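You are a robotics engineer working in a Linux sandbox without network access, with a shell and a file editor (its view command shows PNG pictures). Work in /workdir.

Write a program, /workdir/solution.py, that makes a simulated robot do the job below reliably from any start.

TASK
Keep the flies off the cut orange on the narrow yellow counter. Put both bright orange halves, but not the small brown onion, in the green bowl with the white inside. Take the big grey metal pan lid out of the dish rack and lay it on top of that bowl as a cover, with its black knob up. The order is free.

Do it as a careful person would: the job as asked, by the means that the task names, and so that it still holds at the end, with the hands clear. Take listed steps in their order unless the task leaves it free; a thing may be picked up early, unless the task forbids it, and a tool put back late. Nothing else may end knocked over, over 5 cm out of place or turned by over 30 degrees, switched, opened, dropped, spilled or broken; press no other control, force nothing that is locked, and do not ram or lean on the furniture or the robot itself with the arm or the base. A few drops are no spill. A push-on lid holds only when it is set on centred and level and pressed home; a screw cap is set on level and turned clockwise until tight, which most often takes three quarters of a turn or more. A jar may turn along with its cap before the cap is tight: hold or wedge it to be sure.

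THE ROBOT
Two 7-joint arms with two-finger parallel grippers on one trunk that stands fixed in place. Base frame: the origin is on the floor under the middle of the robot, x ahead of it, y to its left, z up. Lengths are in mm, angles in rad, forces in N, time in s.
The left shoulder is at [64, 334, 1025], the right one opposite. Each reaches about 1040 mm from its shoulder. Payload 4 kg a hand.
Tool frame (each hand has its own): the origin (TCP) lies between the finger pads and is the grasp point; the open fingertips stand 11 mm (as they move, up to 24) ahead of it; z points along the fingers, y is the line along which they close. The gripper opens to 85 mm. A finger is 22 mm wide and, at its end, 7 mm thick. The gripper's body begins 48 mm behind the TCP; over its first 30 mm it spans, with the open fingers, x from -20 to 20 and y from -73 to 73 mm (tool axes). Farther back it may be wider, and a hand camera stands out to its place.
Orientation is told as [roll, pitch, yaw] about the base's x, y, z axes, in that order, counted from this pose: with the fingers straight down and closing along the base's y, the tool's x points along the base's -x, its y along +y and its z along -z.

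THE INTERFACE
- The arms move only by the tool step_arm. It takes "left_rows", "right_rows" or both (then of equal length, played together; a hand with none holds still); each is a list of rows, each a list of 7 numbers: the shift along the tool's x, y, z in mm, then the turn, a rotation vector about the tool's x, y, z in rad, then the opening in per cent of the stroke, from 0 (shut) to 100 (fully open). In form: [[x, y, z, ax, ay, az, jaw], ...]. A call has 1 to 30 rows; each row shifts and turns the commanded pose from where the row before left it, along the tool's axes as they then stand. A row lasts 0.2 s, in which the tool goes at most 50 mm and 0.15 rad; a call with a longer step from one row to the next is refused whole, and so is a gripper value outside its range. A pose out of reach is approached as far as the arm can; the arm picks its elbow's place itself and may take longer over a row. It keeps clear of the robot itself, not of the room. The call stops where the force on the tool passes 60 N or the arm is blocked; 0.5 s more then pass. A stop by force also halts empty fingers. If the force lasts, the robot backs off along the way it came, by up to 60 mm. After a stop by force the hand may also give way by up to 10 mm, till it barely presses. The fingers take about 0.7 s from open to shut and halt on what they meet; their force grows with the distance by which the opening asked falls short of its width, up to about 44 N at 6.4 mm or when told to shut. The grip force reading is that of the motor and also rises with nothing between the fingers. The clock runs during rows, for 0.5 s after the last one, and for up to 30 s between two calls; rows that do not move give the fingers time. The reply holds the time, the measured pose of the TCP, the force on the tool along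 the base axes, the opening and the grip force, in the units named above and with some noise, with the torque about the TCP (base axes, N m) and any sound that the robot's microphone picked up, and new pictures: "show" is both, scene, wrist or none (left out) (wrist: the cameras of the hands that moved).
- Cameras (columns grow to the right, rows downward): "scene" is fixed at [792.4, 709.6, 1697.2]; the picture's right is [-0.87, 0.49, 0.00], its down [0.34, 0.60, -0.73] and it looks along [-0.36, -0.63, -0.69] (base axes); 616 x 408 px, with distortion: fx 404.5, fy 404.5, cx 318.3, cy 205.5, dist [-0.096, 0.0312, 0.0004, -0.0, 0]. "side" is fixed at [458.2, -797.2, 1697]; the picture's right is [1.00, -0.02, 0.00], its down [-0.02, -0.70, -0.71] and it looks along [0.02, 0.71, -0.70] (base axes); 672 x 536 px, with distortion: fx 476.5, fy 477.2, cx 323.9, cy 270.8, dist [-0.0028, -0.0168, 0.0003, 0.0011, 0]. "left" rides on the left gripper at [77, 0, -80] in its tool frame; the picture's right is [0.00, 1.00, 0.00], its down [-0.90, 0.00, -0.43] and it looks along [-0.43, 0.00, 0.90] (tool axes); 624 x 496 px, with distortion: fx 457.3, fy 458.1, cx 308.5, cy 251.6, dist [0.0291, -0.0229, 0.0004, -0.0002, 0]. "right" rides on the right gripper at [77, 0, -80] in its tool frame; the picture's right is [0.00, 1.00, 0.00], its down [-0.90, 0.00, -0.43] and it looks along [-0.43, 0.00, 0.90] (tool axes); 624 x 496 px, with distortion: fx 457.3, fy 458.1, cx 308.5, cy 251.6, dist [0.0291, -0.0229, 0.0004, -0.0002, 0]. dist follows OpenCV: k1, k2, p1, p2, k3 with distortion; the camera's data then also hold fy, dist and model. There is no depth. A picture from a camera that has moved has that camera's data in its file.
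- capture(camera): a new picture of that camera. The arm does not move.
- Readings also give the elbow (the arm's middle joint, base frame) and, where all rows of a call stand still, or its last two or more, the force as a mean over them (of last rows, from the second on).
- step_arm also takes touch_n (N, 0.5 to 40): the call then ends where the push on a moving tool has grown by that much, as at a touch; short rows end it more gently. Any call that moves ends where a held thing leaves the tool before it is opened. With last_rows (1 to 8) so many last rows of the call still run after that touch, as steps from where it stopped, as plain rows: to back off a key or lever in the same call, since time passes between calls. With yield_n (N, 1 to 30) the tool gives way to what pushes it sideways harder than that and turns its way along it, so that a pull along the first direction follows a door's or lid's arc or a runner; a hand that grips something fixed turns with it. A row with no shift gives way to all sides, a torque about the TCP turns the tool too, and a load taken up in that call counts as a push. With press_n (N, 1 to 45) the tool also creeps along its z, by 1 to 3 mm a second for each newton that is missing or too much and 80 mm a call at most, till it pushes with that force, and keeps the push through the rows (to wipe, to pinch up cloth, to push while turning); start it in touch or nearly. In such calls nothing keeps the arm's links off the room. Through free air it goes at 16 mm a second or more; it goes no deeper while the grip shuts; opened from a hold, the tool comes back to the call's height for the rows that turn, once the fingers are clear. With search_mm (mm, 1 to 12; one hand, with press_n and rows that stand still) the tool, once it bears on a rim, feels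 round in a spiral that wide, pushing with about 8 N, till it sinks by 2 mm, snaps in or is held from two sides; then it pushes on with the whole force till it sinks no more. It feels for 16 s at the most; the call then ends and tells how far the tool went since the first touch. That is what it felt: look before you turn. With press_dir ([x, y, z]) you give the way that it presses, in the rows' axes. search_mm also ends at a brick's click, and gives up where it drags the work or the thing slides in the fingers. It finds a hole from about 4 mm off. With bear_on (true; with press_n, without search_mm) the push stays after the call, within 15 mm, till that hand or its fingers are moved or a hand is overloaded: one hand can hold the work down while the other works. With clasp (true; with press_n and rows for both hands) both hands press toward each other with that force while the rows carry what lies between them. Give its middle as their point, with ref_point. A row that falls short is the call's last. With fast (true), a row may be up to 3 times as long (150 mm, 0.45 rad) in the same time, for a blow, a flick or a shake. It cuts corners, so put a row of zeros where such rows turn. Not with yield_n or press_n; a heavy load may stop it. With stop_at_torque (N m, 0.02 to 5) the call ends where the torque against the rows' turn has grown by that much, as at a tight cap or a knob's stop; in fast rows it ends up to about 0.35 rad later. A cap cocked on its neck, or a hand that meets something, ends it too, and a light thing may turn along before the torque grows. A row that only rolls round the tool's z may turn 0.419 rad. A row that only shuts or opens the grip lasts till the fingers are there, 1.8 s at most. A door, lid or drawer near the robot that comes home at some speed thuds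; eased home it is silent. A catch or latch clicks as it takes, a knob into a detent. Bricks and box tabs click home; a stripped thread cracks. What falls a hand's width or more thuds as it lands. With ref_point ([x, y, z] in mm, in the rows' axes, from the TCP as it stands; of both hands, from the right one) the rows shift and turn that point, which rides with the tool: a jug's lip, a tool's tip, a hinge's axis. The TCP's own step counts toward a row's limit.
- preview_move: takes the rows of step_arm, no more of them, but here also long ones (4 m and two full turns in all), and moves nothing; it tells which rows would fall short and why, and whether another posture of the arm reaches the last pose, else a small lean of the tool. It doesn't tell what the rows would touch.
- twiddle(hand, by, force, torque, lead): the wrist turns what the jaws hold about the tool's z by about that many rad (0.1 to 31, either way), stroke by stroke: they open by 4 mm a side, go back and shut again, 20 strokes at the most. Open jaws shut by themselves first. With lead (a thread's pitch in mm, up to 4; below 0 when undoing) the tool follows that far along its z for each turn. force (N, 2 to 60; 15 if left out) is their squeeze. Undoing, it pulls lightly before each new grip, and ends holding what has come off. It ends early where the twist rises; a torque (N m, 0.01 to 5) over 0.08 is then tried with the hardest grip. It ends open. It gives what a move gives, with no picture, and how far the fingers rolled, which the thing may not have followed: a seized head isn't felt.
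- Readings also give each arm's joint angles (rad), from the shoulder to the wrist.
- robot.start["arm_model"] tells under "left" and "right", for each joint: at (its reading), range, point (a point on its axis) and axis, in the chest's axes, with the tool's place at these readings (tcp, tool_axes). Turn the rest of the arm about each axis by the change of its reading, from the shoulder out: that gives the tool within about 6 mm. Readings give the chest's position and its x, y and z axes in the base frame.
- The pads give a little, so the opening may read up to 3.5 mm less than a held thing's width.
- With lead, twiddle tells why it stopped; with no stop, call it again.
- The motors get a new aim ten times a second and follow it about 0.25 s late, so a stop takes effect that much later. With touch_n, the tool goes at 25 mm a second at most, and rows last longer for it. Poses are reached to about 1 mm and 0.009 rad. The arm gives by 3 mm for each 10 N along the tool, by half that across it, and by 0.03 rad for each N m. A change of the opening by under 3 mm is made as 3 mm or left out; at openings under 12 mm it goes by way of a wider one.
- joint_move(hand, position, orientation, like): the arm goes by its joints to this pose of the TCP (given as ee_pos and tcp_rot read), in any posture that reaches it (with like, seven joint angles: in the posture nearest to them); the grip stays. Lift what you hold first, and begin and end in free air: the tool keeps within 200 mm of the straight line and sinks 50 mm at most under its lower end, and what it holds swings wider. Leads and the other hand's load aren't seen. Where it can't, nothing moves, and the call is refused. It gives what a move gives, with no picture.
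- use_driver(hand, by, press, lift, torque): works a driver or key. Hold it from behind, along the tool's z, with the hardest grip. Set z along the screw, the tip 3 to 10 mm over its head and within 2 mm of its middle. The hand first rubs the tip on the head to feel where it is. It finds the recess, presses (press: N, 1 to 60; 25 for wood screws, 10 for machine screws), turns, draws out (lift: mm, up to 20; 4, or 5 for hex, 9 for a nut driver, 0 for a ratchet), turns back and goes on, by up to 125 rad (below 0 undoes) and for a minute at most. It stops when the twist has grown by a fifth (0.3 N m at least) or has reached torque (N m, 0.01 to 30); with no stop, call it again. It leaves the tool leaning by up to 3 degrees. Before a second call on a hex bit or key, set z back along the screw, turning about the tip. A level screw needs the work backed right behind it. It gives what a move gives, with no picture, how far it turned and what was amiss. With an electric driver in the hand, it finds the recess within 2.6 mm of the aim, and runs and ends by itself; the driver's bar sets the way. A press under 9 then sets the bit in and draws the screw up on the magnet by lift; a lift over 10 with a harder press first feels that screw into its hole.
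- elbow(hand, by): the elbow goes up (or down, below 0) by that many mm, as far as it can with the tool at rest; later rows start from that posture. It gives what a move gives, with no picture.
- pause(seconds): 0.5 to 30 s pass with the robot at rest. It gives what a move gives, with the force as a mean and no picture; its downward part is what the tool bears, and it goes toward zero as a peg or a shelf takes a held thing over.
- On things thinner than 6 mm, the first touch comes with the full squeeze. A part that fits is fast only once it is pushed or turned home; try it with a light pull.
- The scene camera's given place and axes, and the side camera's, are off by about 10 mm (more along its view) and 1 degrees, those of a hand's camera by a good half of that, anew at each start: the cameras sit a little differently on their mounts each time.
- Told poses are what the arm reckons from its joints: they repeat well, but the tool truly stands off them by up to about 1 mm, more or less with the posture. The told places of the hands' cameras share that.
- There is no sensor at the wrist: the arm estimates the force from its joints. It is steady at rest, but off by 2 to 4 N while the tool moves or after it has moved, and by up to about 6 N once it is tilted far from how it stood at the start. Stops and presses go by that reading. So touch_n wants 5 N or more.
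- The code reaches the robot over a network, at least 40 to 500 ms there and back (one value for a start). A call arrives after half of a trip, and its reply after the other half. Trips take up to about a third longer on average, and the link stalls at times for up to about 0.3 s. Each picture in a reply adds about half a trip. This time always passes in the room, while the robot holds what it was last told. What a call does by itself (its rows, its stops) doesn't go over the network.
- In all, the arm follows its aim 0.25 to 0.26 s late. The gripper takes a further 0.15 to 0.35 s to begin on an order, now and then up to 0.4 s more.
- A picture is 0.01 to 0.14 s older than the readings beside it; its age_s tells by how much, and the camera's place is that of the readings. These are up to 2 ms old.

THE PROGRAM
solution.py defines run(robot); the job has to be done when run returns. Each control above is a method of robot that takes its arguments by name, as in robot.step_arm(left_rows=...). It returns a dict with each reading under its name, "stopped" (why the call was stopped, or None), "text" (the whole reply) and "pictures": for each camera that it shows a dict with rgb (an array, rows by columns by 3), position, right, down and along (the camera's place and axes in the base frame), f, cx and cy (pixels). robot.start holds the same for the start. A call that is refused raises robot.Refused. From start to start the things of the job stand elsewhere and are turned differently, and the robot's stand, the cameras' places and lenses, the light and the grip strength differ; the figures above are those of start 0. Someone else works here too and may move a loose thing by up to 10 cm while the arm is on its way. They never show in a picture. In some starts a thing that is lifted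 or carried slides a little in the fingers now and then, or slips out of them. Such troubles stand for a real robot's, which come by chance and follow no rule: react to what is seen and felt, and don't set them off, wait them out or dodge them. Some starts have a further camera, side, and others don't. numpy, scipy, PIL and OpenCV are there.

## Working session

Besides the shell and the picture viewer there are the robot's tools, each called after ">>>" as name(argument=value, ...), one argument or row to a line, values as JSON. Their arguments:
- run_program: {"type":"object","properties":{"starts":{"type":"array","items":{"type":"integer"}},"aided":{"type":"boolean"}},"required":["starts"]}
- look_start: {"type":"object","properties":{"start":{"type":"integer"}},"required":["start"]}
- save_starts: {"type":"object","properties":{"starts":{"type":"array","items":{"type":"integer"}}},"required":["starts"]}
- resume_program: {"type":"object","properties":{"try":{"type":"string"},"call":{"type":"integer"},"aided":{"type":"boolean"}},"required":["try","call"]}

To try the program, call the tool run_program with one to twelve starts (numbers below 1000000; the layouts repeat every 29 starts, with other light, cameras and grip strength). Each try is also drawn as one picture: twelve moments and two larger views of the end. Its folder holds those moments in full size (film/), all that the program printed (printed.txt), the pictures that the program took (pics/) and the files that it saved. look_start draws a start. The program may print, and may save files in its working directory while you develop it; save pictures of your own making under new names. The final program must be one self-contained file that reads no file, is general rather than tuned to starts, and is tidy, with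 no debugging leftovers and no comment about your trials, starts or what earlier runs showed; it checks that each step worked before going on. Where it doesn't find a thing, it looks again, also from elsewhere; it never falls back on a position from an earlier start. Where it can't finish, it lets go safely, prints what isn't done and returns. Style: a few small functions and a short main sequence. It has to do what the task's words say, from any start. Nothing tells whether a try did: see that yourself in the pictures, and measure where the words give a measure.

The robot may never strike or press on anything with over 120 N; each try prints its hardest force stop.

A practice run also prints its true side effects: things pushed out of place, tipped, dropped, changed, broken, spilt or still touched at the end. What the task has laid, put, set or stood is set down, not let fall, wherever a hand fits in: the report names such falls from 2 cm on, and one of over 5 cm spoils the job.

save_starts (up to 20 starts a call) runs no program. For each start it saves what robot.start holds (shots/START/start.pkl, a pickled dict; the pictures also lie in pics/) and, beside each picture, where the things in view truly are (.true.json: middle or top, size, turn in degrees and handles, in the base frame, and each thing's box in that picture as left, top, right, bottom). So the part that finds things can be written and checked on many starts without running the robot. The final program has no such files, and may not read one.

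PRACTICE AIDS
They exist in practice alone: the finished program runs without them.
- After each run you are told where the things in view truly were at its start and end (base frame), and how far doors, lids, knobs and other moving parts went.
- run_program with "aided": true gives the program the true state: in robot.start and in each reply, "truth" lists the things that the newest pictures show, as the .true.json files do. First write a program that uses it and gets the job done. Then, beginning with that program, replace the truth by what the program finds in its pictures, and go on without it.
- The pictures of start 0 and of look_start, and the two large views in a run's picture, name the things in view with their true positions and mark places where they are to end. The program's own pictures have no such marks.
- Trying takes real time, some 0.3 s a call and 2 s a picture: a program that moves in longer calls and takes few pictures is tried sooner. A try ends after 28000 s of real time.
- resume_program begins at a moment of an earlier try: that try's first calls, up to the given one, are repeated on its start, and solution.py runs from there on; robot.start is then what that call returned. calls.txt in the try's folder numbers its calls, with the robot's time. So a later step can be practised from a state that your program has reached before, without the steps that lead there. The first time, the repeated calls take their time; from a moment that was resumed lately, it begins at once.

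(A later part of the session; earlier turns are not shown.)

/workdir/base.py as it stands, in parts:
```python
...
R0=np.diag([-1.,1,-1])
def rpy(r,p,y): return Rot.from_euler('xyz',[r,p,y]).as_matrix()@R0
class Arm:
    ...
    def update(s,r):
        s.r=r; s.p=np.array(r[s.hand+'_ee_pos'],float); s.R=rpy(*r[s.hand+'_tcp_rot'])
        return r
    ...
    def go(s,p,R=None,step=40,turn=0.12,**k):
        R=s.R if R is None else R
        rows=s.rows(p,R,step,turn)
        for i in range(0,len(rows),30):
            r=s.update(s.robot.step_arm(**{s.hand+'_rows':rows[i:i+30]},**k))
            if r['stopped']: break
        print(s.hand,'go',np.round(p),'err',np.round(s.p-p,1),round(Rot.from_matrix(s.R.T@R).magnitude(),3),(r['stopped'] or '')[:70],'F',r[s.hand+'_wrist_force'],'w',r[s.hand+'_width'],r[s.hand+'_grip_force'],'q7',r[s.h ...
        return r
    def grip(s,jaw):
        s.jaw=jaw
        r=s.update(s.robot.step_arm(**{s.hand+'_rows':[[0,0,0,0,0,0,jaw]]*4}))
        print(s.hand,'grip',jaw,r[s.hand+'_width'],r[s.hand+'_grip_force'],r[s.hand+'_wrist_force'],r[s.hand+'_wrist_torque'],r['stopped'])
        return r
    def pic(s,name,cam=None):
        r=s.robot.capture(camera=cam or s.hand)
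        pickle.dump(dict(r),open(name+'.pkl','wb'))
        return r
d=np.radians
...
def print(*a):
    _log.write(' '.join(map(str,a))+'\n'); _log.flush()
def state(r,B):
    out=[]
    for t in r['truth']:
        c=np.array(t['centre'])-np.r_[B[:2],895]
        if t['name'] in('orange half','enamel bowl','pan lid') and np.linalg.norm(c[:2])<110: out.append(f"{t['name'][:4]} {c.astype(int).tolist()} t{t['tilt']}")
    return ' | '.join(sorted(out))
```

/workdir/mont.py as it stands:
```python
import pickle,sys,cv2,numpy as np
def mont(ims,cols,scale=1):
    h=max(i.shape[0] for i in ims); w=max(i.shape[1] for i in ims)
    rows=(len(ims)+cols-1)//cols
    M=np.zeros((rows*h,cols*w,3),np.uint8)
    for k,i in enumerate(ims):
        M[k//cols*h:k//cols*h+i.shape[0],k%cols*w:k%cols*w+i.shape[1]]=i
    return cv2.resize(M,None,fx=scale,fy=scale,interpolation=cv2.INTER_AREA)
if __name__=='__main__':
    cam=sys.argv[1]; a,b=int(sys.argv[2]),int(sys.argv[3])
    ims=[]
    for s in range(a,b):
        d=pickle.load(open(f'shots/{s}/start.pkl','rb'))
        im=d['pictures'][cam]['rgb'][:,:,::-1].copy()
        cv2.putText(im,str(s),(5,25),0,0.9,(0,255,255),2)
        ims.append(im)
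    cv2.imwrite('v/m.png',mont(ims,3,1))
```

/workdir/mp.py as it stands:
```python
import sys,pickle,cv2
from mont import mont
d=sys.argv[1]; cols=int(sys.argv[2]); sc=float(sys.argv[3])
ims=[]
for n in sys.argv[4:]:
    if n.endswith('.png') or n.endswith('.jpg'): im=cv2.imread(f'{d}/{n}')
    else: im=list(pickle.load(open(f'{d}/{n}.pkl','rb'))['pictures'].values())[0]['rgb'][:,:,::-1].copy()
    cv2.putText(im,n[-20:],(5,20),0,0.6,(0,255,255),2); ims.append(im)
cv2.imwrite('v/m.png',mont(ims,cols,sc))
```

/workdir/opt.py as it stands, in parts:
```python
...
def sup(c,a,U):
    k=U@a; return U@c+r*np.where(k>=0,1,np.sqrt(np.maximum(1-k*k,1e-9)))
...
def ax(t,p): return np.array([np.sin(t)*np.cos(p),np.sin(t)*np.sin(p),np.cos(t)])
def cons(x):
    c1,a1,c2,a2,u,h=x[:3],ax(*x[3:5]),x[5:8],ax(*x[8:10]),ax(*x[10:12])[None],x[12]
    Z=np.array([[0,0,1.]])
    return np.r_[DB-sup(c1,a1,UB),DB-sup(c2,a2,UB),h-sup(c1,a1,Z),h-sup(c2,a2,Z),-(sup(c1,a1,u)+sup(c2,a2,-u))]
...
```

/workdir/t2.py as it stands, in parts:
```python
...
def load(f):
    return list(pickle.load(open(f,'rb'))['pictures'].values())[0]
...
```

```bash
cd /workdir; cat $(ls -d runs/*/ | tail -1)log.txt | cut -c1-150
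```

```text
left go [ 400  300 1200] err [ 0.   0.4 -0.8] 0.002  F [-2.1, -1.7, -0.6] w 85.2 0.1 q7 3.063
right go [ 600. -339. 1000.] err [-0.4 -0.2  0.7] 0.0  F [-0.4, -0.3, 0.7] w 85.2 0.1 q7 2.089
right go [ 600. -339.  914.] err [ 0.5 -0.4 -0.7] 0.002  F [-0.8, 0.7, 0.5] w 85.2 0.0 q7 2.155
right grip 75.29411764705883 67.2 18.4 [-1.9, 1.5, 3.8] [-0.08, -0.17, 0.06] None
right go [ 600. -339. 1020.] err [ 0.3  0.1 -0.9] 0.002  F [-0.7, 1.2, -1.2] w 67.2 18.2 q7 2.072
right go [ 564. -117. 1019.] err [-0.6 -0.4  0.4] 0.003  F [1.3, -0.2, -1.5] w 66.8 10.9 q7 2.026
right go [ 564. -117.  951.] err [ 0.9 -0.6 -0.4] 0.003  F [1.0, 0.1, -0.8] w 66.8 11.4 q7 2.159
right go [ 564. -117.  948.] err [-0.6  0.7  0.4] 0.002  F [0.9, 1.0, -1.5] w 66.8 12.1 q7 2.164
    9 enam [0, 0, 30] t0 | oran [-1, 26, 51] t36
right go [ 564. -117.  945.] err [ 0.7 -0.3 -0.7] 0.002  F [0.9, 0.3, -0.9] w 66.8 11.4 q7 2.171
    6 enam [0, 0, 30] t0 | oran [0, 26, 47] t36
right go [ 564. -117.  943.] err [-1.   0.2  0.4] 0.007  F [2.1, -0.1, -1.3] w 66.8 12.0 q7 2.164
    4 enam [0, 0, 30] t0 | oran [-1, 26, 47] t35
right go [ 564. -117.  941.] err [ 0.1 -0.5 -0.7] 0.002  F [1.1, -0.7, -0.6] w 66.8 11.3 q7 2.178
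    2 enam [0, 0, 30] t0 | oran [0, 26, 44] t35
right go [ 564. -117.  939.] err [ 0.2 -0.3  1.3] 0.003  F [1.2, -0.6, -0.6] w 66.8 12.2 q7 2.178
    0 enam [0, 0, 30] t0 | oran [0, 26, 44] t35
right go [ 564. -117.  937.] err [ 0.  -0.1  3. ] 0.012  F [0.6, -2.6, 5.6] w 66.8 11.8 q7 2.175
    -2 enam [0, 0, 30] t0 | oran [0, 26, 44] t35
right grip 81.17647058823529 69.1 0.1 [1.1, -0.3, -0.9] [-0.03, 0.19, 0.43] None
    69 enam [0, 0, 30] t0 | oran [-1, -4, 26] t0
right grip 85.88235294117648 73.2 0.0 [1.1, -0.3, -0.8] [-0.03, 0.18, 0.43] None
    73 enam [0, 0, 30] t0 | oran [-1, -4, 26] t0
right grip 90.58823529411765 77.2 0.1 [1.1, -0.3, -0.8] [-0.02, 0.18, 0.44] None
    77 enam [0, 0, 30] t0 | oran [-1, -4, 26] t0
right go [ 564. -134.  975.] err [ 0.6  1.  -3.7] 0.006  F [1.6, 0.2, -1.4] w 77.2 0.0 q7 2.133
    enam [0, 0, 30] t0 | oran [-1, -4, 26] t0
right go [ 564. -142. 1080.] err [-1.3  1.1  0.2] 0.008  F [-1.0, 1.3, 0.2] w 77.2 0.0 q7 1.641
    enam [0, 0, 30] t0 | oran [-1, -4, 26] t0
right go [ 580. -461. 1000.] err [ 1.1 -1.4 -0.9] 0.007  F [0.5, 1.0, 0.1] w 85.2 0.1 q7 2.3
right go [ 580. -461.  914.] err [0.1 0.  0.2] 0.007  F [0.5, 0.8, 0.1] w 85.2 0.2 q7 2.36
right grip 75.29411764705883 64.3 0.1 [0.5, 0.9, 0.2] [0.01, 0.0, -0.03] None
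right go [ 580. -461. 1020.] err [ 0.3 -1.  -0.3] 0.002  F [-0.2, 1.3, -0.2] w 64.3 0.0 q7 2.281
right go [ 540 -300 1050] err [-0.2  1.9 -0.2] 0.007  F [-0.9, 0.2, 0.3] w 64.3 0.1 q7 0.614
right go [ 564. -250. 1050.] err [ 0.3 -0.6 -0.3] 0.007  F [-0.1, -0.2, -0.5] w 64.3 0.1 q7 -1.07
right go [ 564. -167. 1019.] err [-0.3  0.   0.8] 0.009  F [-1.9, 0.2, 0.6] w 64.3 0.1 q7 -1.407
right go [ 564. -167.  951.] err [-0.3 -0.4 -0.5] 0.006  F [-1.5, 1.9, 0.2] w 64.3 0.1 q7 -1.408
right go [ 564. -167.  948.] err [-0.2  0.5  0. ] 0.004  F [-2.3, 0.9, 0.9] w 64.3 0.1 q7 -1.414
    9 enam [0, 0, 30] t0 | oran [-1, -4, 26] t0
right go [ 564. -167.  945.] err [ 1.  -0.2  0.2] 0.006  F [-2.2, 0.5, 0.4] w 64.3 0.1 q7 -1.412
    6 enam [0, 0, 30] t0 | oran [-1, -4, 26] t0
right go [ 564. -167.  943.] err [-0.6 -0.3 -0.2] 0.005  F [-2.5, 0.8, 0.3] w 64.3 0.1 q7 -1.414
    4 enam [0, 0, 30] t0 | oran [-1, -4, 26] t0
right go [ 564. -167.  941.] err [-0.1  0.7 -0.1] 0.003  F [-2.0, 2.0, 0.7] w 64.3 0.0 q7 -1.419
    2 enam [0, 0, 30] t0 | oran [-1, -4, 26] t0
right go [ 564. -167.  939.] err [ 0.1 -0.5  0.4] 0.006  F [-1.6, 2.7, 0.5] w 64.3 0.1 q7 -1.414
    0 enam [0, 0, 30] t0 | oran [-1, -4, 26] t0
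right go [ 564. -167.  937.] err [ 0.2 -0.3 -1. ] 0.01  F [-2.6, 2.1, 0.6] w 64.3 0.1 q7 -1.428
    -2 enam [0, 0, 30] t0 | oran [-1, -4, 26] t0
right grip 81.17647058823529 69.1 0.0 [-2.5, 2.0, 0.6] [0.17, -0.23, -0.02] None
    69 enam [0, 0, 30] t0 | oran [-1, -4, 26] t0
right grip 85.88235294117648 73.2 0.0 [-2.5, 2.1, 0.6] [0.18, -0.24, -0.04] None
    73 enam [0, 0, 30] t0 | oran [-1, -4, 26] t0
right grip 90.58823529411765 77.2 0.1 [-2.6, 2.1, 0.6] [0.15, -0.26, -0.04] None
    77 enam [0, 0, 30] t0 | oran [-1, -4, 26] t0
right go [ 564. -150.  971.] err [0.1 0.5 0.4] 0.003  F [-2.8, 0.6, 0.6] w 77.2 0.1 q7 -1.452
    enam [0, 0, 30] t0 | oran [-1, -4, 26] t0
right go [ 564. -142. 1080.] err [-1.2  0.   0.9] 0.008  F [0.8, -0.7, -0.5] w 77.2 0.1 q7 -1.396
    enam [0, 0, 30] t0 | oran [-1, -4, 26] t0
```

```bash
cd /workdir; ls runs/007_start0/film; sed -n 18,30p runs/007_start0/calls.txt | cut -c1-200; python3 - <<'E'
import pickle
for n in ('i0','k0','m0','i1'):
    r=pickle.load(open(f'runs/007_start0/{n}.pkl','rb'))
    print(n,[(t['name'],t['centre']) for t in r['truth'] if 'ora' in t['name'] or 'oni' in t['name']])
E
```

```text
00_0s.png
01_6s.png
02_13s.png
03_18s.png
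04_24s.png
05_29s.png
06_42s.png
07_49s.png
08_54s.png
09_60s.png
10_65s.png
11_70s.png
18 29.1 s step_arm
19 31.5 s step_arm
20 33.4 s step_arm
21 33.6 s capture
22 36.3 s step_arm
23 38.2 s step_arm
24 40.1 s step_arm
25 42.1 s step_arm
26 45.6 s step_arm
27 49.2 s step_arm
28 51.1 s step_arm
29 51.3 s capture
30 53.2 s step_arm
i0 [('orange half', [563.0, -117.0, 1018.0]), ('orange half', [580.0, -461.0, 914.0])]
k0 [('orange half', [564.0, -116.0, 939.0]), ('orange half', [580.0, -461.0, 914.0])]
m0 [('orange half', [563.0, -146.0, 921.0]), ('orange half', [580.0, -461.0, 914.0])]
i1 [('orange half', [563.0, -146.0, 921.0]), ('orange half', [592.0, -408.0, 914.0]), ('onion', [563.0, -571.0, 921.0])]
```

View /workdir/runs/007_start0/film.png

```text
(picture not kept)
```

```bash
cd /workdir; cat > opt2.py <<'E'
exec(open('opt.py').read().split('rng=')[0])
rng=np.random.default_rng(0)
for lid in (0,2.3):
    out=[]
    def E(x): return x[2]+x[7]+13.9*(np.cos(x[3])+np.cos(x[8]))+max(lid,1e-3)*x[12]
    for i in range(160):
        x=np.r_[-30,0,35,rng.uniform(0,3.1),rng.uniform(0,6.3),30,0,35,rng.uniform(0,3.1),rng.uniform(0,6.3),rng.uniform(.5,2.5),rng.uniform(-1,1),80]
        s=minimize(E,x,constraints={'type':'ineq','fun':lambda x:np.r_[cons(x),x[12]-61]},method='SLSQP',options={'maxiter':300})
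        if cons(s.x).min()>-.05: out.append(s.x)
    out.sort(key=E); last=0; print('lid',lid)
    for x in out:
        if E(x)-last>.3 and E(x)<E(out[0])+45:
            last=E(x); a1,a2=ax(*x[3:5]),ax(*x[8:10]); Z=np.array([[0,0,1.]])
            print(round(E(x),1),'n',sum(abs(E(y)-E(x))<.3 for y in out),'tops',np.round([sup(x[:3],a1,Z)[0],sup(x[5:8],a2,Z)[0]],1),np.round(x[:3]),np.round(a1,2),np.round(x[5:8]),np.round(a2,2))
E
python3 opt2.py
```

```text
lid 0
64.4 n 49 tops [44.  70.2] [-26.  -2.  44.] [-0. -0. -1.] [26.  2. 44.] [ 0.71  0.06 -0.7 ]
67.8 n 31 tops [50.  80.1] [-18.   2.  13.] [ 0.16 -0.01  0.99] [26. -2. 44.] [ 0.97 -0.09 -0.22]
70.5 n 7 tops [63.4 63.4] [-3.  0. 26.] [-0.52  0.05  0.85] [26. -2. 44.] [ 0.52 -0.05 -0.85]
72.2 n 24 tops [49.3 76. ] [-16.   1.  12.] [ 0.14 -0.01  0.99] [52. -5. 39.] [-0.86  0.08  0.5 ]
74.3 n 41 tops [44.  72.2] [-26.   2.  44.] [-0.  0. -1.] [47. -4. 35.] [-0.76  0.07  0.65]
76.3 n 3 tops [50. 89.] [-18.  -2.  13.] [0.16 0.01 0.99] [43.  4. 54.] [-0.94 -0.08 -0.32]
78.0 n 3 tops [50.  65.1] [-18.   2.  13.] [ 0.16 -0.01  0.99] [34. -3. 65.] [-0. -0. -1.]
79.6 n 1 tops [61.7 55.5] [-33.  -3.  62.] [-0.  0. -1.] [27.  2. 19.] [-0.31 -0.03  0.95]
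88.1 n 1 tops [44. 81.] [ 7.  2. 44.] [ 0. -0. -1.] [-14.  26.  44.] [-0. -0.  1.]
lid 2.3
212.7 n 19 tops [61.  54.7] [-26.  -2.  44.] [-0.46 -0.04 -0.89] [31.  3. 55.] [-0. -0. -1.]
216.2 n 13 tops [63.4 63.4] [-26.  -2.  44.] [-0.52 -0.05 -0.85] [ 3.  0. 26.] [0.52 0.05 0.85]
220.8 n 47 tops [61.  57.5] [-32.   9.  61.] [-0. -0. -1.] [28. -7. 20.] [-0.35  0.09  0.93]
221.6 n 10 tops [61.  58.8] [-33.   3.  24.] [ 0.46 -0.04  0.89] [32. -3. 59.] [-0. -0. -1.]
226.3 n 55 tops [66.4 66.4] [-26.  -7.  44.] [-0.58 -0.15 -0.8 ] [38. 10. 29.] [-0.58 -0.16  0.8 ]
235.1 n 14 tops [50. 71.] [-18.   2.  13.] [ 0.16 -0.01  0.99] [15. -1. 34.] [ 0.59 -0.05  0.8 ]
```

```bash
cd /workdir; cat >> base.py <<'E'
def tipz(w): return np.sqrt(57.15**2-(w/2-4.9)**2)-32
def home(A,p,R,like):
    e=Rot.from_matrix(R@R0).as_euler('xyz')
    r=A.update(A.robot.joint_move(hand=A.hand,position=list(map(float,p)),orientation=list(map(float,e)),like=like)); print('home',A.p,r[A.hand+'_joint angles'],r['stopped'])
def watch(robot,B,n=3,dt=1):
    for i in range(n): print('      ',state(robot.pause(seconds=dt),B))
def pick_tilted(R,o,gam,yaw,w=64):
    G=rpy(0,d(-gam),d(yaw))
    tcp=np.r_[o[:2],896.0]-G@[11*np.sign(gam),0,tipz(67)]+rpy(0,0,d(yaw))@[2*np.sign(gam),0,0]
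    R.jaw=100
    R.go(tcp+[0,0,90],G); r=R.pic('pre')
    R.go(tcp,G,step=12); R.grip(w/.85)
    C=G.T@(np.r_[o[:2],895]-R.p)
    R.go(tcp+[0,0,110],G,step=20)
    return C
def things(robot):
    O=sorted([np.array(t['centre']) for t in robot.start['truth'] if t['name']=='orange half'],key=lambda o:-o[1])
    B=[np.array(t['centre']) for t in robot.start['truth'] if t['name']=='enamel bowl'][0]
    return O,B
def rel(R,r):
    t=min([t for t in r['truth'] if t['name']=='orange half'],key=lambda t:np.linalg.norm(np.array(t['centre'])-R.p))
    print('   held',np.round(R.R.T@(np.array(t['centre'])-R.p),1),t['tilt'])
E
cat base.py > solution.py; cat >> solution.py <<'E'
def run(robot):
    L,R=Arm(robot,'left'),Arm(robot,'right')
    O,B=things(robot)
    L.go([380,280,1200],rpy(0,0,.5))
    home(R,[450,-330,1150],rpy(0,0,d(-25)),[0,.3,0,1.2,0,1.6,2.7])
    for k,o in enumerate(O):
        C=pick_tilted(R,o,35,-25); print(C); rel(R,R.pic(f'h{k}'))
        R.go([540,-300,1040],rpy(0,d(-20),d(-90)))
        R.go([540,-250,1040],rpy(0,d(30),d(-140)))
        P=rpy(0,d(55),d(-150)); u=np.array([np.cos(d(30)),np.sin(d(30)),0])
        tcp=np.r_[B[:2],895+45]+u*20-P@C
        R.go(tcp+[0,0,70],P); rel(R,R.pic(f'i{k}'))
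        if k: return
        R.go(tcp+[0,0,15],P,step=12)
        for h in (9,6,3,0):
            r=R.go(tcp+[0,0,h],P,step=2); print('   ',h,state(r,B))
        R.pic(f'k{k}'); R.pic('s','side')
        r=R.grip(78/.85); print('   ',state(r,B)); watch(robot,B,4,.5)
        r=R.go(R.p+[0,0,70],P,step=10); print('   ',state(r,B))
        R.go(np.r_[B[:2],1080],rpy(0,0,d(-90))); print('   ',state(R.pic(f'm{k}'),B))
E
```

```text
(no output)
```

>>> run_program(
  starts=[0],
  aided=true,
)

```text
start 0: the program ran to its end; ended at 65 s after 37 calls; force stops 0; side effects: orange half is still touched; picture: runs/008_start0/film.png
truly, at the start (base frame, mm): orange half middle [600.0, -339.0, 914.0], turned -68.0 degrees; enamel bowl middle [564.0, -142.0, 925.0], turned 179.0 degrees; orange half middle [580.0, -461.0, 914.0], turned -119.0 degrees; pan lid middle [605.0, 365.0, 1030.0], turned 180.0 degrees; salad bowl middle [705.0, 145.0, 1002.0], turned 0.0 degrees; dish soap bottle middle [735.0, -12.0, 1026.0], turned 0.0 degrees; mixing bowl middle [705.0, 145.0, 962.0], turned 0.0 degrees
truly, at the end (base frame, mm): orange half middle [592.0, -245.0, 914.0], turned -69.0 degrees; enamel bowl middle [564.0, -143.0, 925.0], turned 178.0 degrees; orange half middle [564.0, -141.0, 1009.0], turned 120.0 degrees; pan lid middle [605.0, 365.0, 1030.0], turned 180.0 degrees; dish soap bottle middle [735.0, -12.0, 1026.0], turned 0.0 degrees; salad bowl middle [705.0, 145.0, 1002.0], turned 0.0 degrees; mixing bowl middle [705.0, 145.0, 962.0], turned 0.0 degrees; counter drawer middle [644.0, -347.0, 751.0], slid to 45.0 (shut 0.0, open 312.0); left hutch door middle [726.0, -403.0, 1199.0], slid to 0.0 (shut 0.0, open 500.0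); onion middle [563.0, -571.0, 921.0], turned 0.0 degrees
truly, parts that move: left hutch door slides from 0 (shut) to 500 (open) mm: 0 at the start, 0 to 0 on the way, 0 at the end; counter drawer slides from 0 (shut) to 312 (open) mm: 45 at the start, 45 to 45 on the way, 45 at the end
```

```bash
cd /workdir; D=$(ls -d runs/*/ | tail -1); cat ${D}log.txt | cut -c1-120; python3 mp.py $D 3 0.7 h0 i0 k0 s m0 i1
```

```text
left go [ 380  280 1200] err [-0.3  0.4 -0.2] 0.004  F [0.1, -1.8, 0.2] w 85.2 0.0 q7 2.508
home [ 450.1 -330.3 1149.8] [-0.016, 0.187, -0.014, 1.316, 0.003, 1.644, 2.707] None
right go [ 597. -338. 1007.] err [1.1 0.1 2.2] 0.007  F [-2.2, 0.7, 1.1] w 85.2 0.0 q7 2.11
right go [ 597. -338.  917.] err [-0.6  0.1 -1.1] 0.005  F [-1.5, 0.9, 0.3] w 85.2 0.1 q7 1.819
right grip 75.29411764705883 64.3 0.6 [-2.0, 1.3, 1.1] [0.25, -0.26, -0.1] None
right go [ 597. -338. 1027.] err [-0.2  1.  -0.1] 0.004  F [-3.3, 0.7, -0.8] w 64.3 0.1 q7 2.142
[ 9.14598055  0.39159457 19.47633676]
   held [100.2  80.6  67.4] 0
right go [ 540 -300 1040] err [ 0.3 -0.9 -0.2] 0.009  F [-1.5, 2.1, -0.2] w 64.3 0.1 q7 1.314
right go [ 540 -250 1040] err [ 0.1  0.1 -0.7] 0.008  F [-0.1, 0.1, -0.2] w 64.3 0.0 q7 1.082
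right go [ 563. -142. 1014.] err [-0.9  0.7  0.3] 0.007  F [-0.6, -0.1, -1.7] w 64.3 0.0 q7 2.538
   held [-97.2 104.3  35.6] 0
right go [ 563. -142.  959.] err [-0.1 -0.4  0.5] 0.002  F [-2.2, 0.2, -0.7] w 64.3 0.0 q7 2.738
right go [ 563. -142.  953.] err [-0.3  0.6 -0.4] 0.006  F [-0.6, 1.1, -0.8] w 64.3 0.1 q7 2.744
    9 enam [0, 0, 30] t0 | oran [28, -103, 19] t0
right go [ 563. -142.  950.] err [ 0.8 -0.4  0.5] 0.004  F [-0.4, 0.7, 0.0] w 64.3 0.0 q7 2.763
    6 enam [0, 0, 30] t0 | oran [28, -103, 19] t0
right go [ 563. -142.  947.] err [0.4 0.2 2.2] 0.004  F [-0.6, -1.5, 3.0] w 64.0 0.1 q7 2.765
    3 enam [0, 0, 31] t0 | oran [28, -103, 19] t0
right go [ 563. -142.  944.] err [0.5 0.4 4.9] 0.005  F [-1.1, -1.9, 11.0] w 64.0 0.0 q7 2.749
    0 enam [0, 0, 30] t0 | oran [28, -103, 19] t0
right grip 91.76470588235294 78.5 0.0 [-1.5, 0.6, -0.5] [-0.06, -0.24, -0.13] None
    enam [0, -1, 30] t0 | oran [28, -103, 19] t0
       enam [0, -1, 30] t0 | oran [28, -103, 19] t0
       enam [0, -1, 30] t0 | oran [28, -103, 19] t0
       enam [0, -1, 30] t0 | oran [28, -103, 19] t0
       enam [0, -1, 30] t0 | oran [28, -103, 19] t0
right go [ 563. -142. 1018.] err [-0.5 -0.5 -6.2] 0.009  F [-1.6, -0.8, -1.7] w 78.5 0.1 q7 2.498
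    enam [0, -1, 30] t0 | oran [28, -103, 19] t0
right go [ 564. -142. 1080.] err [-0.5 -0.4 -0.2] 0.008  F [-1.2, 0.5, 0.6] w 78.5 0.0 q7 1.295
    enam [0, -1, 30] t0 | oran [28, -103, 19] t0
right go [ 577. -460. 1007.] err [-0.5  0.6 -0.3] 0.006  F [-1.9, 1.1, -0.5] w 85.2 0.1 q7 2.639
right go [ 577. -460.  917.] err [-0.7  0.7 -0.9] 0.009  F [-2.5, 1.1, -0.4] w 85.2 0.1 q7 2.489
right grip 75.29411764705883 67.2 14.7 [-4.0, 0.3, 1.8] [0.4, -0.4, 0.16] None
right go [ 577. -460. 1027.] err [-0.4 -0.3 -0.5] 0.007  F [-2.8, 1.4, -2.4] w 67.2 14.9 q7 2.634
[ 9.0073371  -0.24892801 20.18380324]
   held [-1.9 -0.1  5.2] 1
right go [ 540 -300 1040] err [ 0.2 -0.1  0.4] 0.002  F [-0.2, 0.8, -0.8] w 67.2 15.0 q7 1.381
right go [ 540 -250 1040] err [-0.3 -0.8 -0.2] 0.004  F [-1.7, -0.2, -1.1] w 67.2 14.9 q7 1.131
right go [ 563. -143. 1014.] err [-0.5  0.8 -1. ] 0.008  F [-1.3, -0.2, -2.3] w 67.2 15.0 q7 2.41
   held [-3.  -0.2  4.8] 89
```

View /workdir/v/m.png

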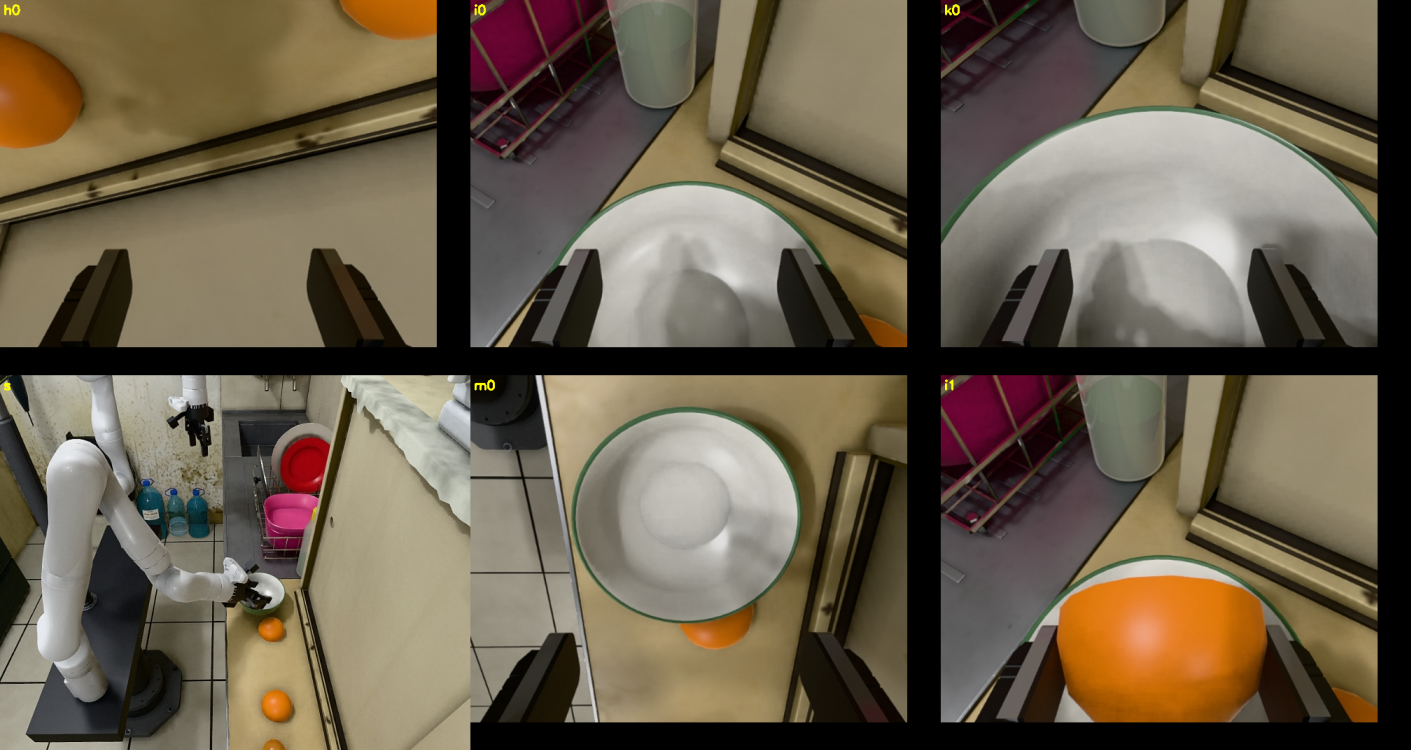

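```bash
cd /workdir; tail -2 runs/008_start0/calls.txt; python3 - <<'E'
import pickle,json,glob
for f in sorted(glob.glob('runs/008_start0/pics/*.json'))[:8]: print(f)
E
cat base.py > solution.py; cat >> solution.py <<'E'
def run(robot):
    R=Arm(robot,'right'); R.jaw=64/.85
    B=np.array([564,-143,925]); C=np.array([9,0,20.])
    P=rpy(0,d(55),d(-150)); u=np.array([np.cos(d(30)),np.sin(d(30)),0])
    tcp=np.r_[B[:2],895+50]+u*20-P@C
    R.go(tcp+[0,0,8],P,step=12)
    r=R.go(tcp,P,step=2); print('   ',state(r,B))
    r=R.grip(76/.85); print('   ',state(r,B)); watch(robot,B,5,.5)
    r=R.go(R.p+[0,0,70],P,step=10); print('   ',state(r,B))
    R.go(np.r_[B[:2],1080],rpy(0,0,d(-90))); print('   ',state(R.pic('m0'),B))
    o=min([t['centre'] for t in R.pic('s','scene')['truth'] if t['name']=='orange half'],key=lambda c:c[1])
    print(o)
E
```

```text
36 64.9 s step_arm
37 65.1 s capture
runs/008_start0/pics/000_left.json
runs/008_start0/pics/000_right.json
runs/008_start0/pics/000_scene.json
runs/008_start0/pics/000_side.json
runs/008_start0/pics/005_right.json
runs/008_start0/pics/010_right.json
runs/008_start0/pics/016_right.json
runs/008_start0/pics/023_right.json
```

>>> resume_program(
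  try="runs/008_start0",
  call=37,
  aided=true,
)

```text
start 0: the program ran to its end; ended at 84 s after 12 calls; force stops 0; side effects: none; picture: runs/009_start0/film.png
truly, at the start (base frame, mm): orange half middle [600.0, -339.0, 914.0], turned -68.0 degrees; enamel bowl middle [564.0, -142.0, 925.0], turned 179.0 degrees; orange half middle [580.0, -461.0, 914.0], turned -119.0 degrees; pan lid middle [605.0, 365.0, 1030.0], turned 180.0 degrees; salad bowl middle [705.0, 145.0, 1002.0], turned 0.0 degrees; dish soap bottle middle [735.0, -12.0, 1026.0], turned 0.0 degrees; mixing bowl middle [705.0, 145.0, 962.0], turned 0.0 degrees
truly, at the end (base frame, mm): orange half middle [592.0, -245.0, 914.0], turned -69.0 degrees; enamel bowl middle [563.0, -143.0, 925.0], turned 178.0 degrees; orange half middle [547.0, -154.0, 921.0], turned 123.0 degrees; pan lid middle [605.0, 365.0, 1030.0], turned 180.0 degrees; dish soap bottle middle [735.0, -12.0, 1026.0], turned 0.0 degrees; left hutch door middle [726.0, -403.0, 1199.0], slid to 0.0 (shut 0.0, open 500.0); salad bowl middle [705.0, 145.0, 1002.0], turned 0.0 degrees; mixing bowl middle [705.0, 145.0, 962.0], turned 0.0 degrees; counter drawer middle [644.0, -347.0, 751.0], slid to 45.0 (shut 0.0, open 312.0)
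truly, parts that move: left hutch door slides from 0 (shut) to 500 (open) mm: 0 at the start, 0 to 0 on the way, 0 at the end; counter drawer slides from 0 (shut) to 312 (open) mm: 45 at the start, 45 to 45 on the way, 45 at the end
```

```bash
cd /workdir; D=$(ls -d runs/*/ | tail -1); echo $D; cat ${D}log.txt | cut -c1-120; python3 mp.py $D 3 0.7 m0 s
```

```text
runs/009_start0/
right go [ 563. -144.  957.] err [-0.2 -0.1 -0.6] 0.005  F [-1.2, -0.5, -1.6] w 67.2 14.7 q7 2.663
right go [ 563. -144.  949.] err [0.2 0.6 0.6] 0.005  F [-1.4, -0.1, -2.2] w 67.2 14.4 q7 2.686
    enam [0, 0, 30] t0 | oran [1, 1, 50] t90 | oran [28, -102, 19] t0
right grip 89.41176470588236 76.3 0.0 [-1.2, -0.3, -1.5] [0.19, -0.22, 0.23] None
    enam [-1, 0, 30] t0 | oran [-16, -10, 26] t178 | oran [28, -102, 19] t0
       enam [-1, 0, 30] t0 | oran [-17, -11, 26] t180 | oran [28, -102, 19] t0
       enam [-1, 0, 30] t0 | oran [-17, -11, 26] t180 | oran [28, -102, 19] t0
       enam [-1, 0, 30] t0 | oran [-17, -11, 26] t180 | oran [28, -102, 19] t0
       enam [-1, 0, 30] t0 | oran [-17, -11, 26] t180 | oran [28, -102, 19] t0
       enam [-1, 0, 30] t0 | oran [-17, -11, 26] t180 | oran [28, -102, 19] t0
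right go [ 563. -143. 1019.] err [ 0.3 -0.5  1.3] 0.007  F [0.2, 0.6, -1.5] w 76.3 0.1 q7 2.4
    enam [-1, 0, 30] t0 | oran [-17, -11, 26] t180 | oran [28, -102, 19] t0
right go [ 564 -143 1080] err [-0.2 -0.3 -1.2] 0.005  F [0.4, 1.3, -0.4] w 76.3 0.1 q7 1.346
    enam [-1, 0, 30] t0 | oran [-17, -11, 26] t180 | oran [28, -102, 19] t0
[592.0, -245.0, 914.0]
```

View /workdir/v/m.png

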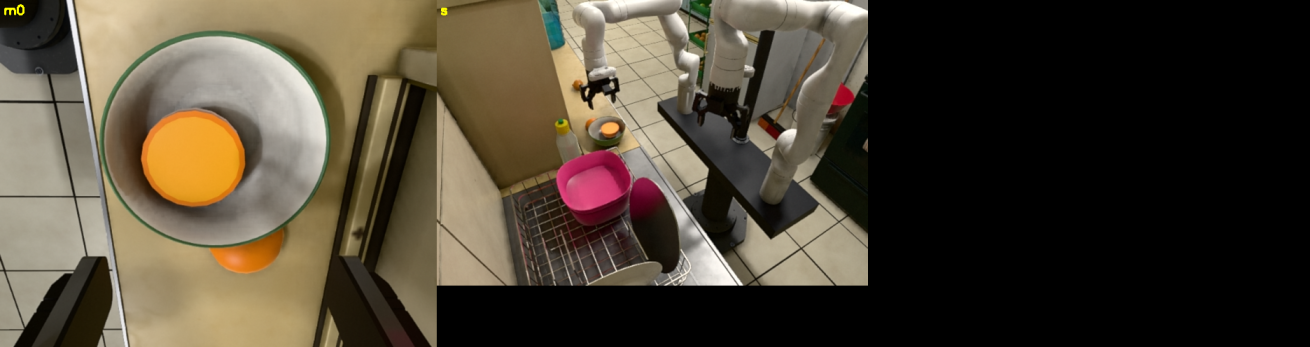

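```bash
cd /workdir; tail -3 runs/009_start0/calls.txt; cat base.py > solution.py; cat >> solution.py <<'E'
def run(robot):
    R=Arm(robot,'right')
    B=np.array([563,-143,925])
    R.go([520,-300,1080],rpy(0,0,d(-180))); R.go([560,-300,1080],rpy(0,0,d(-270)))
    r=R.pic('a'); o=min([t['centre'] for t in r['truth'] if t['name']=='orange half' and t['centre'][2]<916],key=lambda c:c[1])
    C=pick_tilted(R,np.array(o),35,-270); print(C); rel(R,R.pic('h'))
    R.go([530,-230,1050],rpy(0,0,d(-270))); print(state(R.pic('b'),B))
E
```

```text
47 82.9 s step_arm
48 83.2 s capture
49 83.5 s capture
```

>>> resume_program(
  try="runs/009_start0",
  call=49,
  aided=true,
)

```text
start 0: the program ran to its end; ended at 103 s after 11 calls; force stops 0; side effects: orange half is still touched; picture: runs/010_start0/film.png
truly, at the start (base frame, mm): orange half middle [600.0, -339.0, 914.0], turned -68.0 degrees; enamel bowl middle [564.0, -142.0, 925.0], turned 179.0 degrees; orange half middle [580.0, -461.0, 914.0], turned -119.0 degrees; pan lid middle [605.0, 365.0, 1030.0], turned 180.0 degrees; salad bowl middle [705.0, 145.0, 1002.0], turned 0.0 degrees; dish soap bottle middle [735.0, -12.0, 1026.0], turned 0.0 degrees; mixing bowl middle [705.0, 145.0, 962.0], turned 0.0 degrees
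truly, at the end (base frame, mm): orange half middle [530.0, -229.0, 1044.0], turned -64.0 degrees; enamel bowl middle [561.0, -139.0, 925.0], turned 177.0 degrees; orange half middle [545.0, -149.0, 921.0], turned 122.0 degrees; pan lid middle [605.0, 365.0, 1030.0], turned 180.0 degrees; left hutch door middle [726.0, -403.0, 1199.0], slid to 0.0 (shut 0.0, open 500.0); dish soap bottle middle [735.0, -12.0, 1026.0], turned 0.0 degrees; onion middle [563.0, -571.0, 921.0], turned 0.0 degrees; salad bowl middle [705.0, 145.0, 1002.0], turned 0.0 degrees; mixing bowl middle [705.0, 145.0, 962.0], turned 0.0 degrees
truly, parts that move: left hutch door slides from 0 (shut) to 500 (open) mm: 0 at the start, 0 to 0 on the way, 0 at the end
```

```bash
cd /workdir; D=$(ls -d runs/*/ | tail -1); echo $D; cat ${D}log.txt | cut -c1-120; tail -1 ${D}calls.txt
```

```text
runs/010_start0/
right go [ 520 -300 1080] err [-0.1 -0.1 -0.4] 0.006  F [-0.9, 0.6, 0.5] w 85.2 0.0 q7 0.197
right go [ 560 -300 1080] err [ 0.  -0.1  0.4] 0.006  F [0.2, 0.1, -0.3] w 85.2 0.0 q7 -1.213
right go [ 592. -248. 1007.] err [-0.5 -0.1 -0.8] 0.005  F [1.5, 0.5, -0.5] w 85.2 0.0 q7 -0.96
right go [ 592. -248.  917.] err [-0.1  0.1  0.5] 0.004  F [0.9, -0.2, -0.6] w 85.2 0.1 q7 -0.81
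right grip 75.29411764705883 66.8 14.0 [0.9, -0.4, 0.2] [-0.17, 0.18, 0.17] None
right go [ 592. -248. 1027.] err [ 0.3  0.1 -0.8] 0.003  F [1.6, -0.3, -2.2] w 66.8 14.4 q7 -0.998
[10.76760199 -0.4        20.78241438]
   held [-1.   0.3  5.4] 3
right go [ 530 -230 1050] err [-0.1 -0.9  0.4] 0.01  F [-0.2, 0.6, -0.5] w 66.8 14.5 q7 -1.337
enam [-2, 4, 30] t0 | oran [-18, -6, 26] t180 | oran [-33, -86, 149] t38
60 102.4 s capture
```

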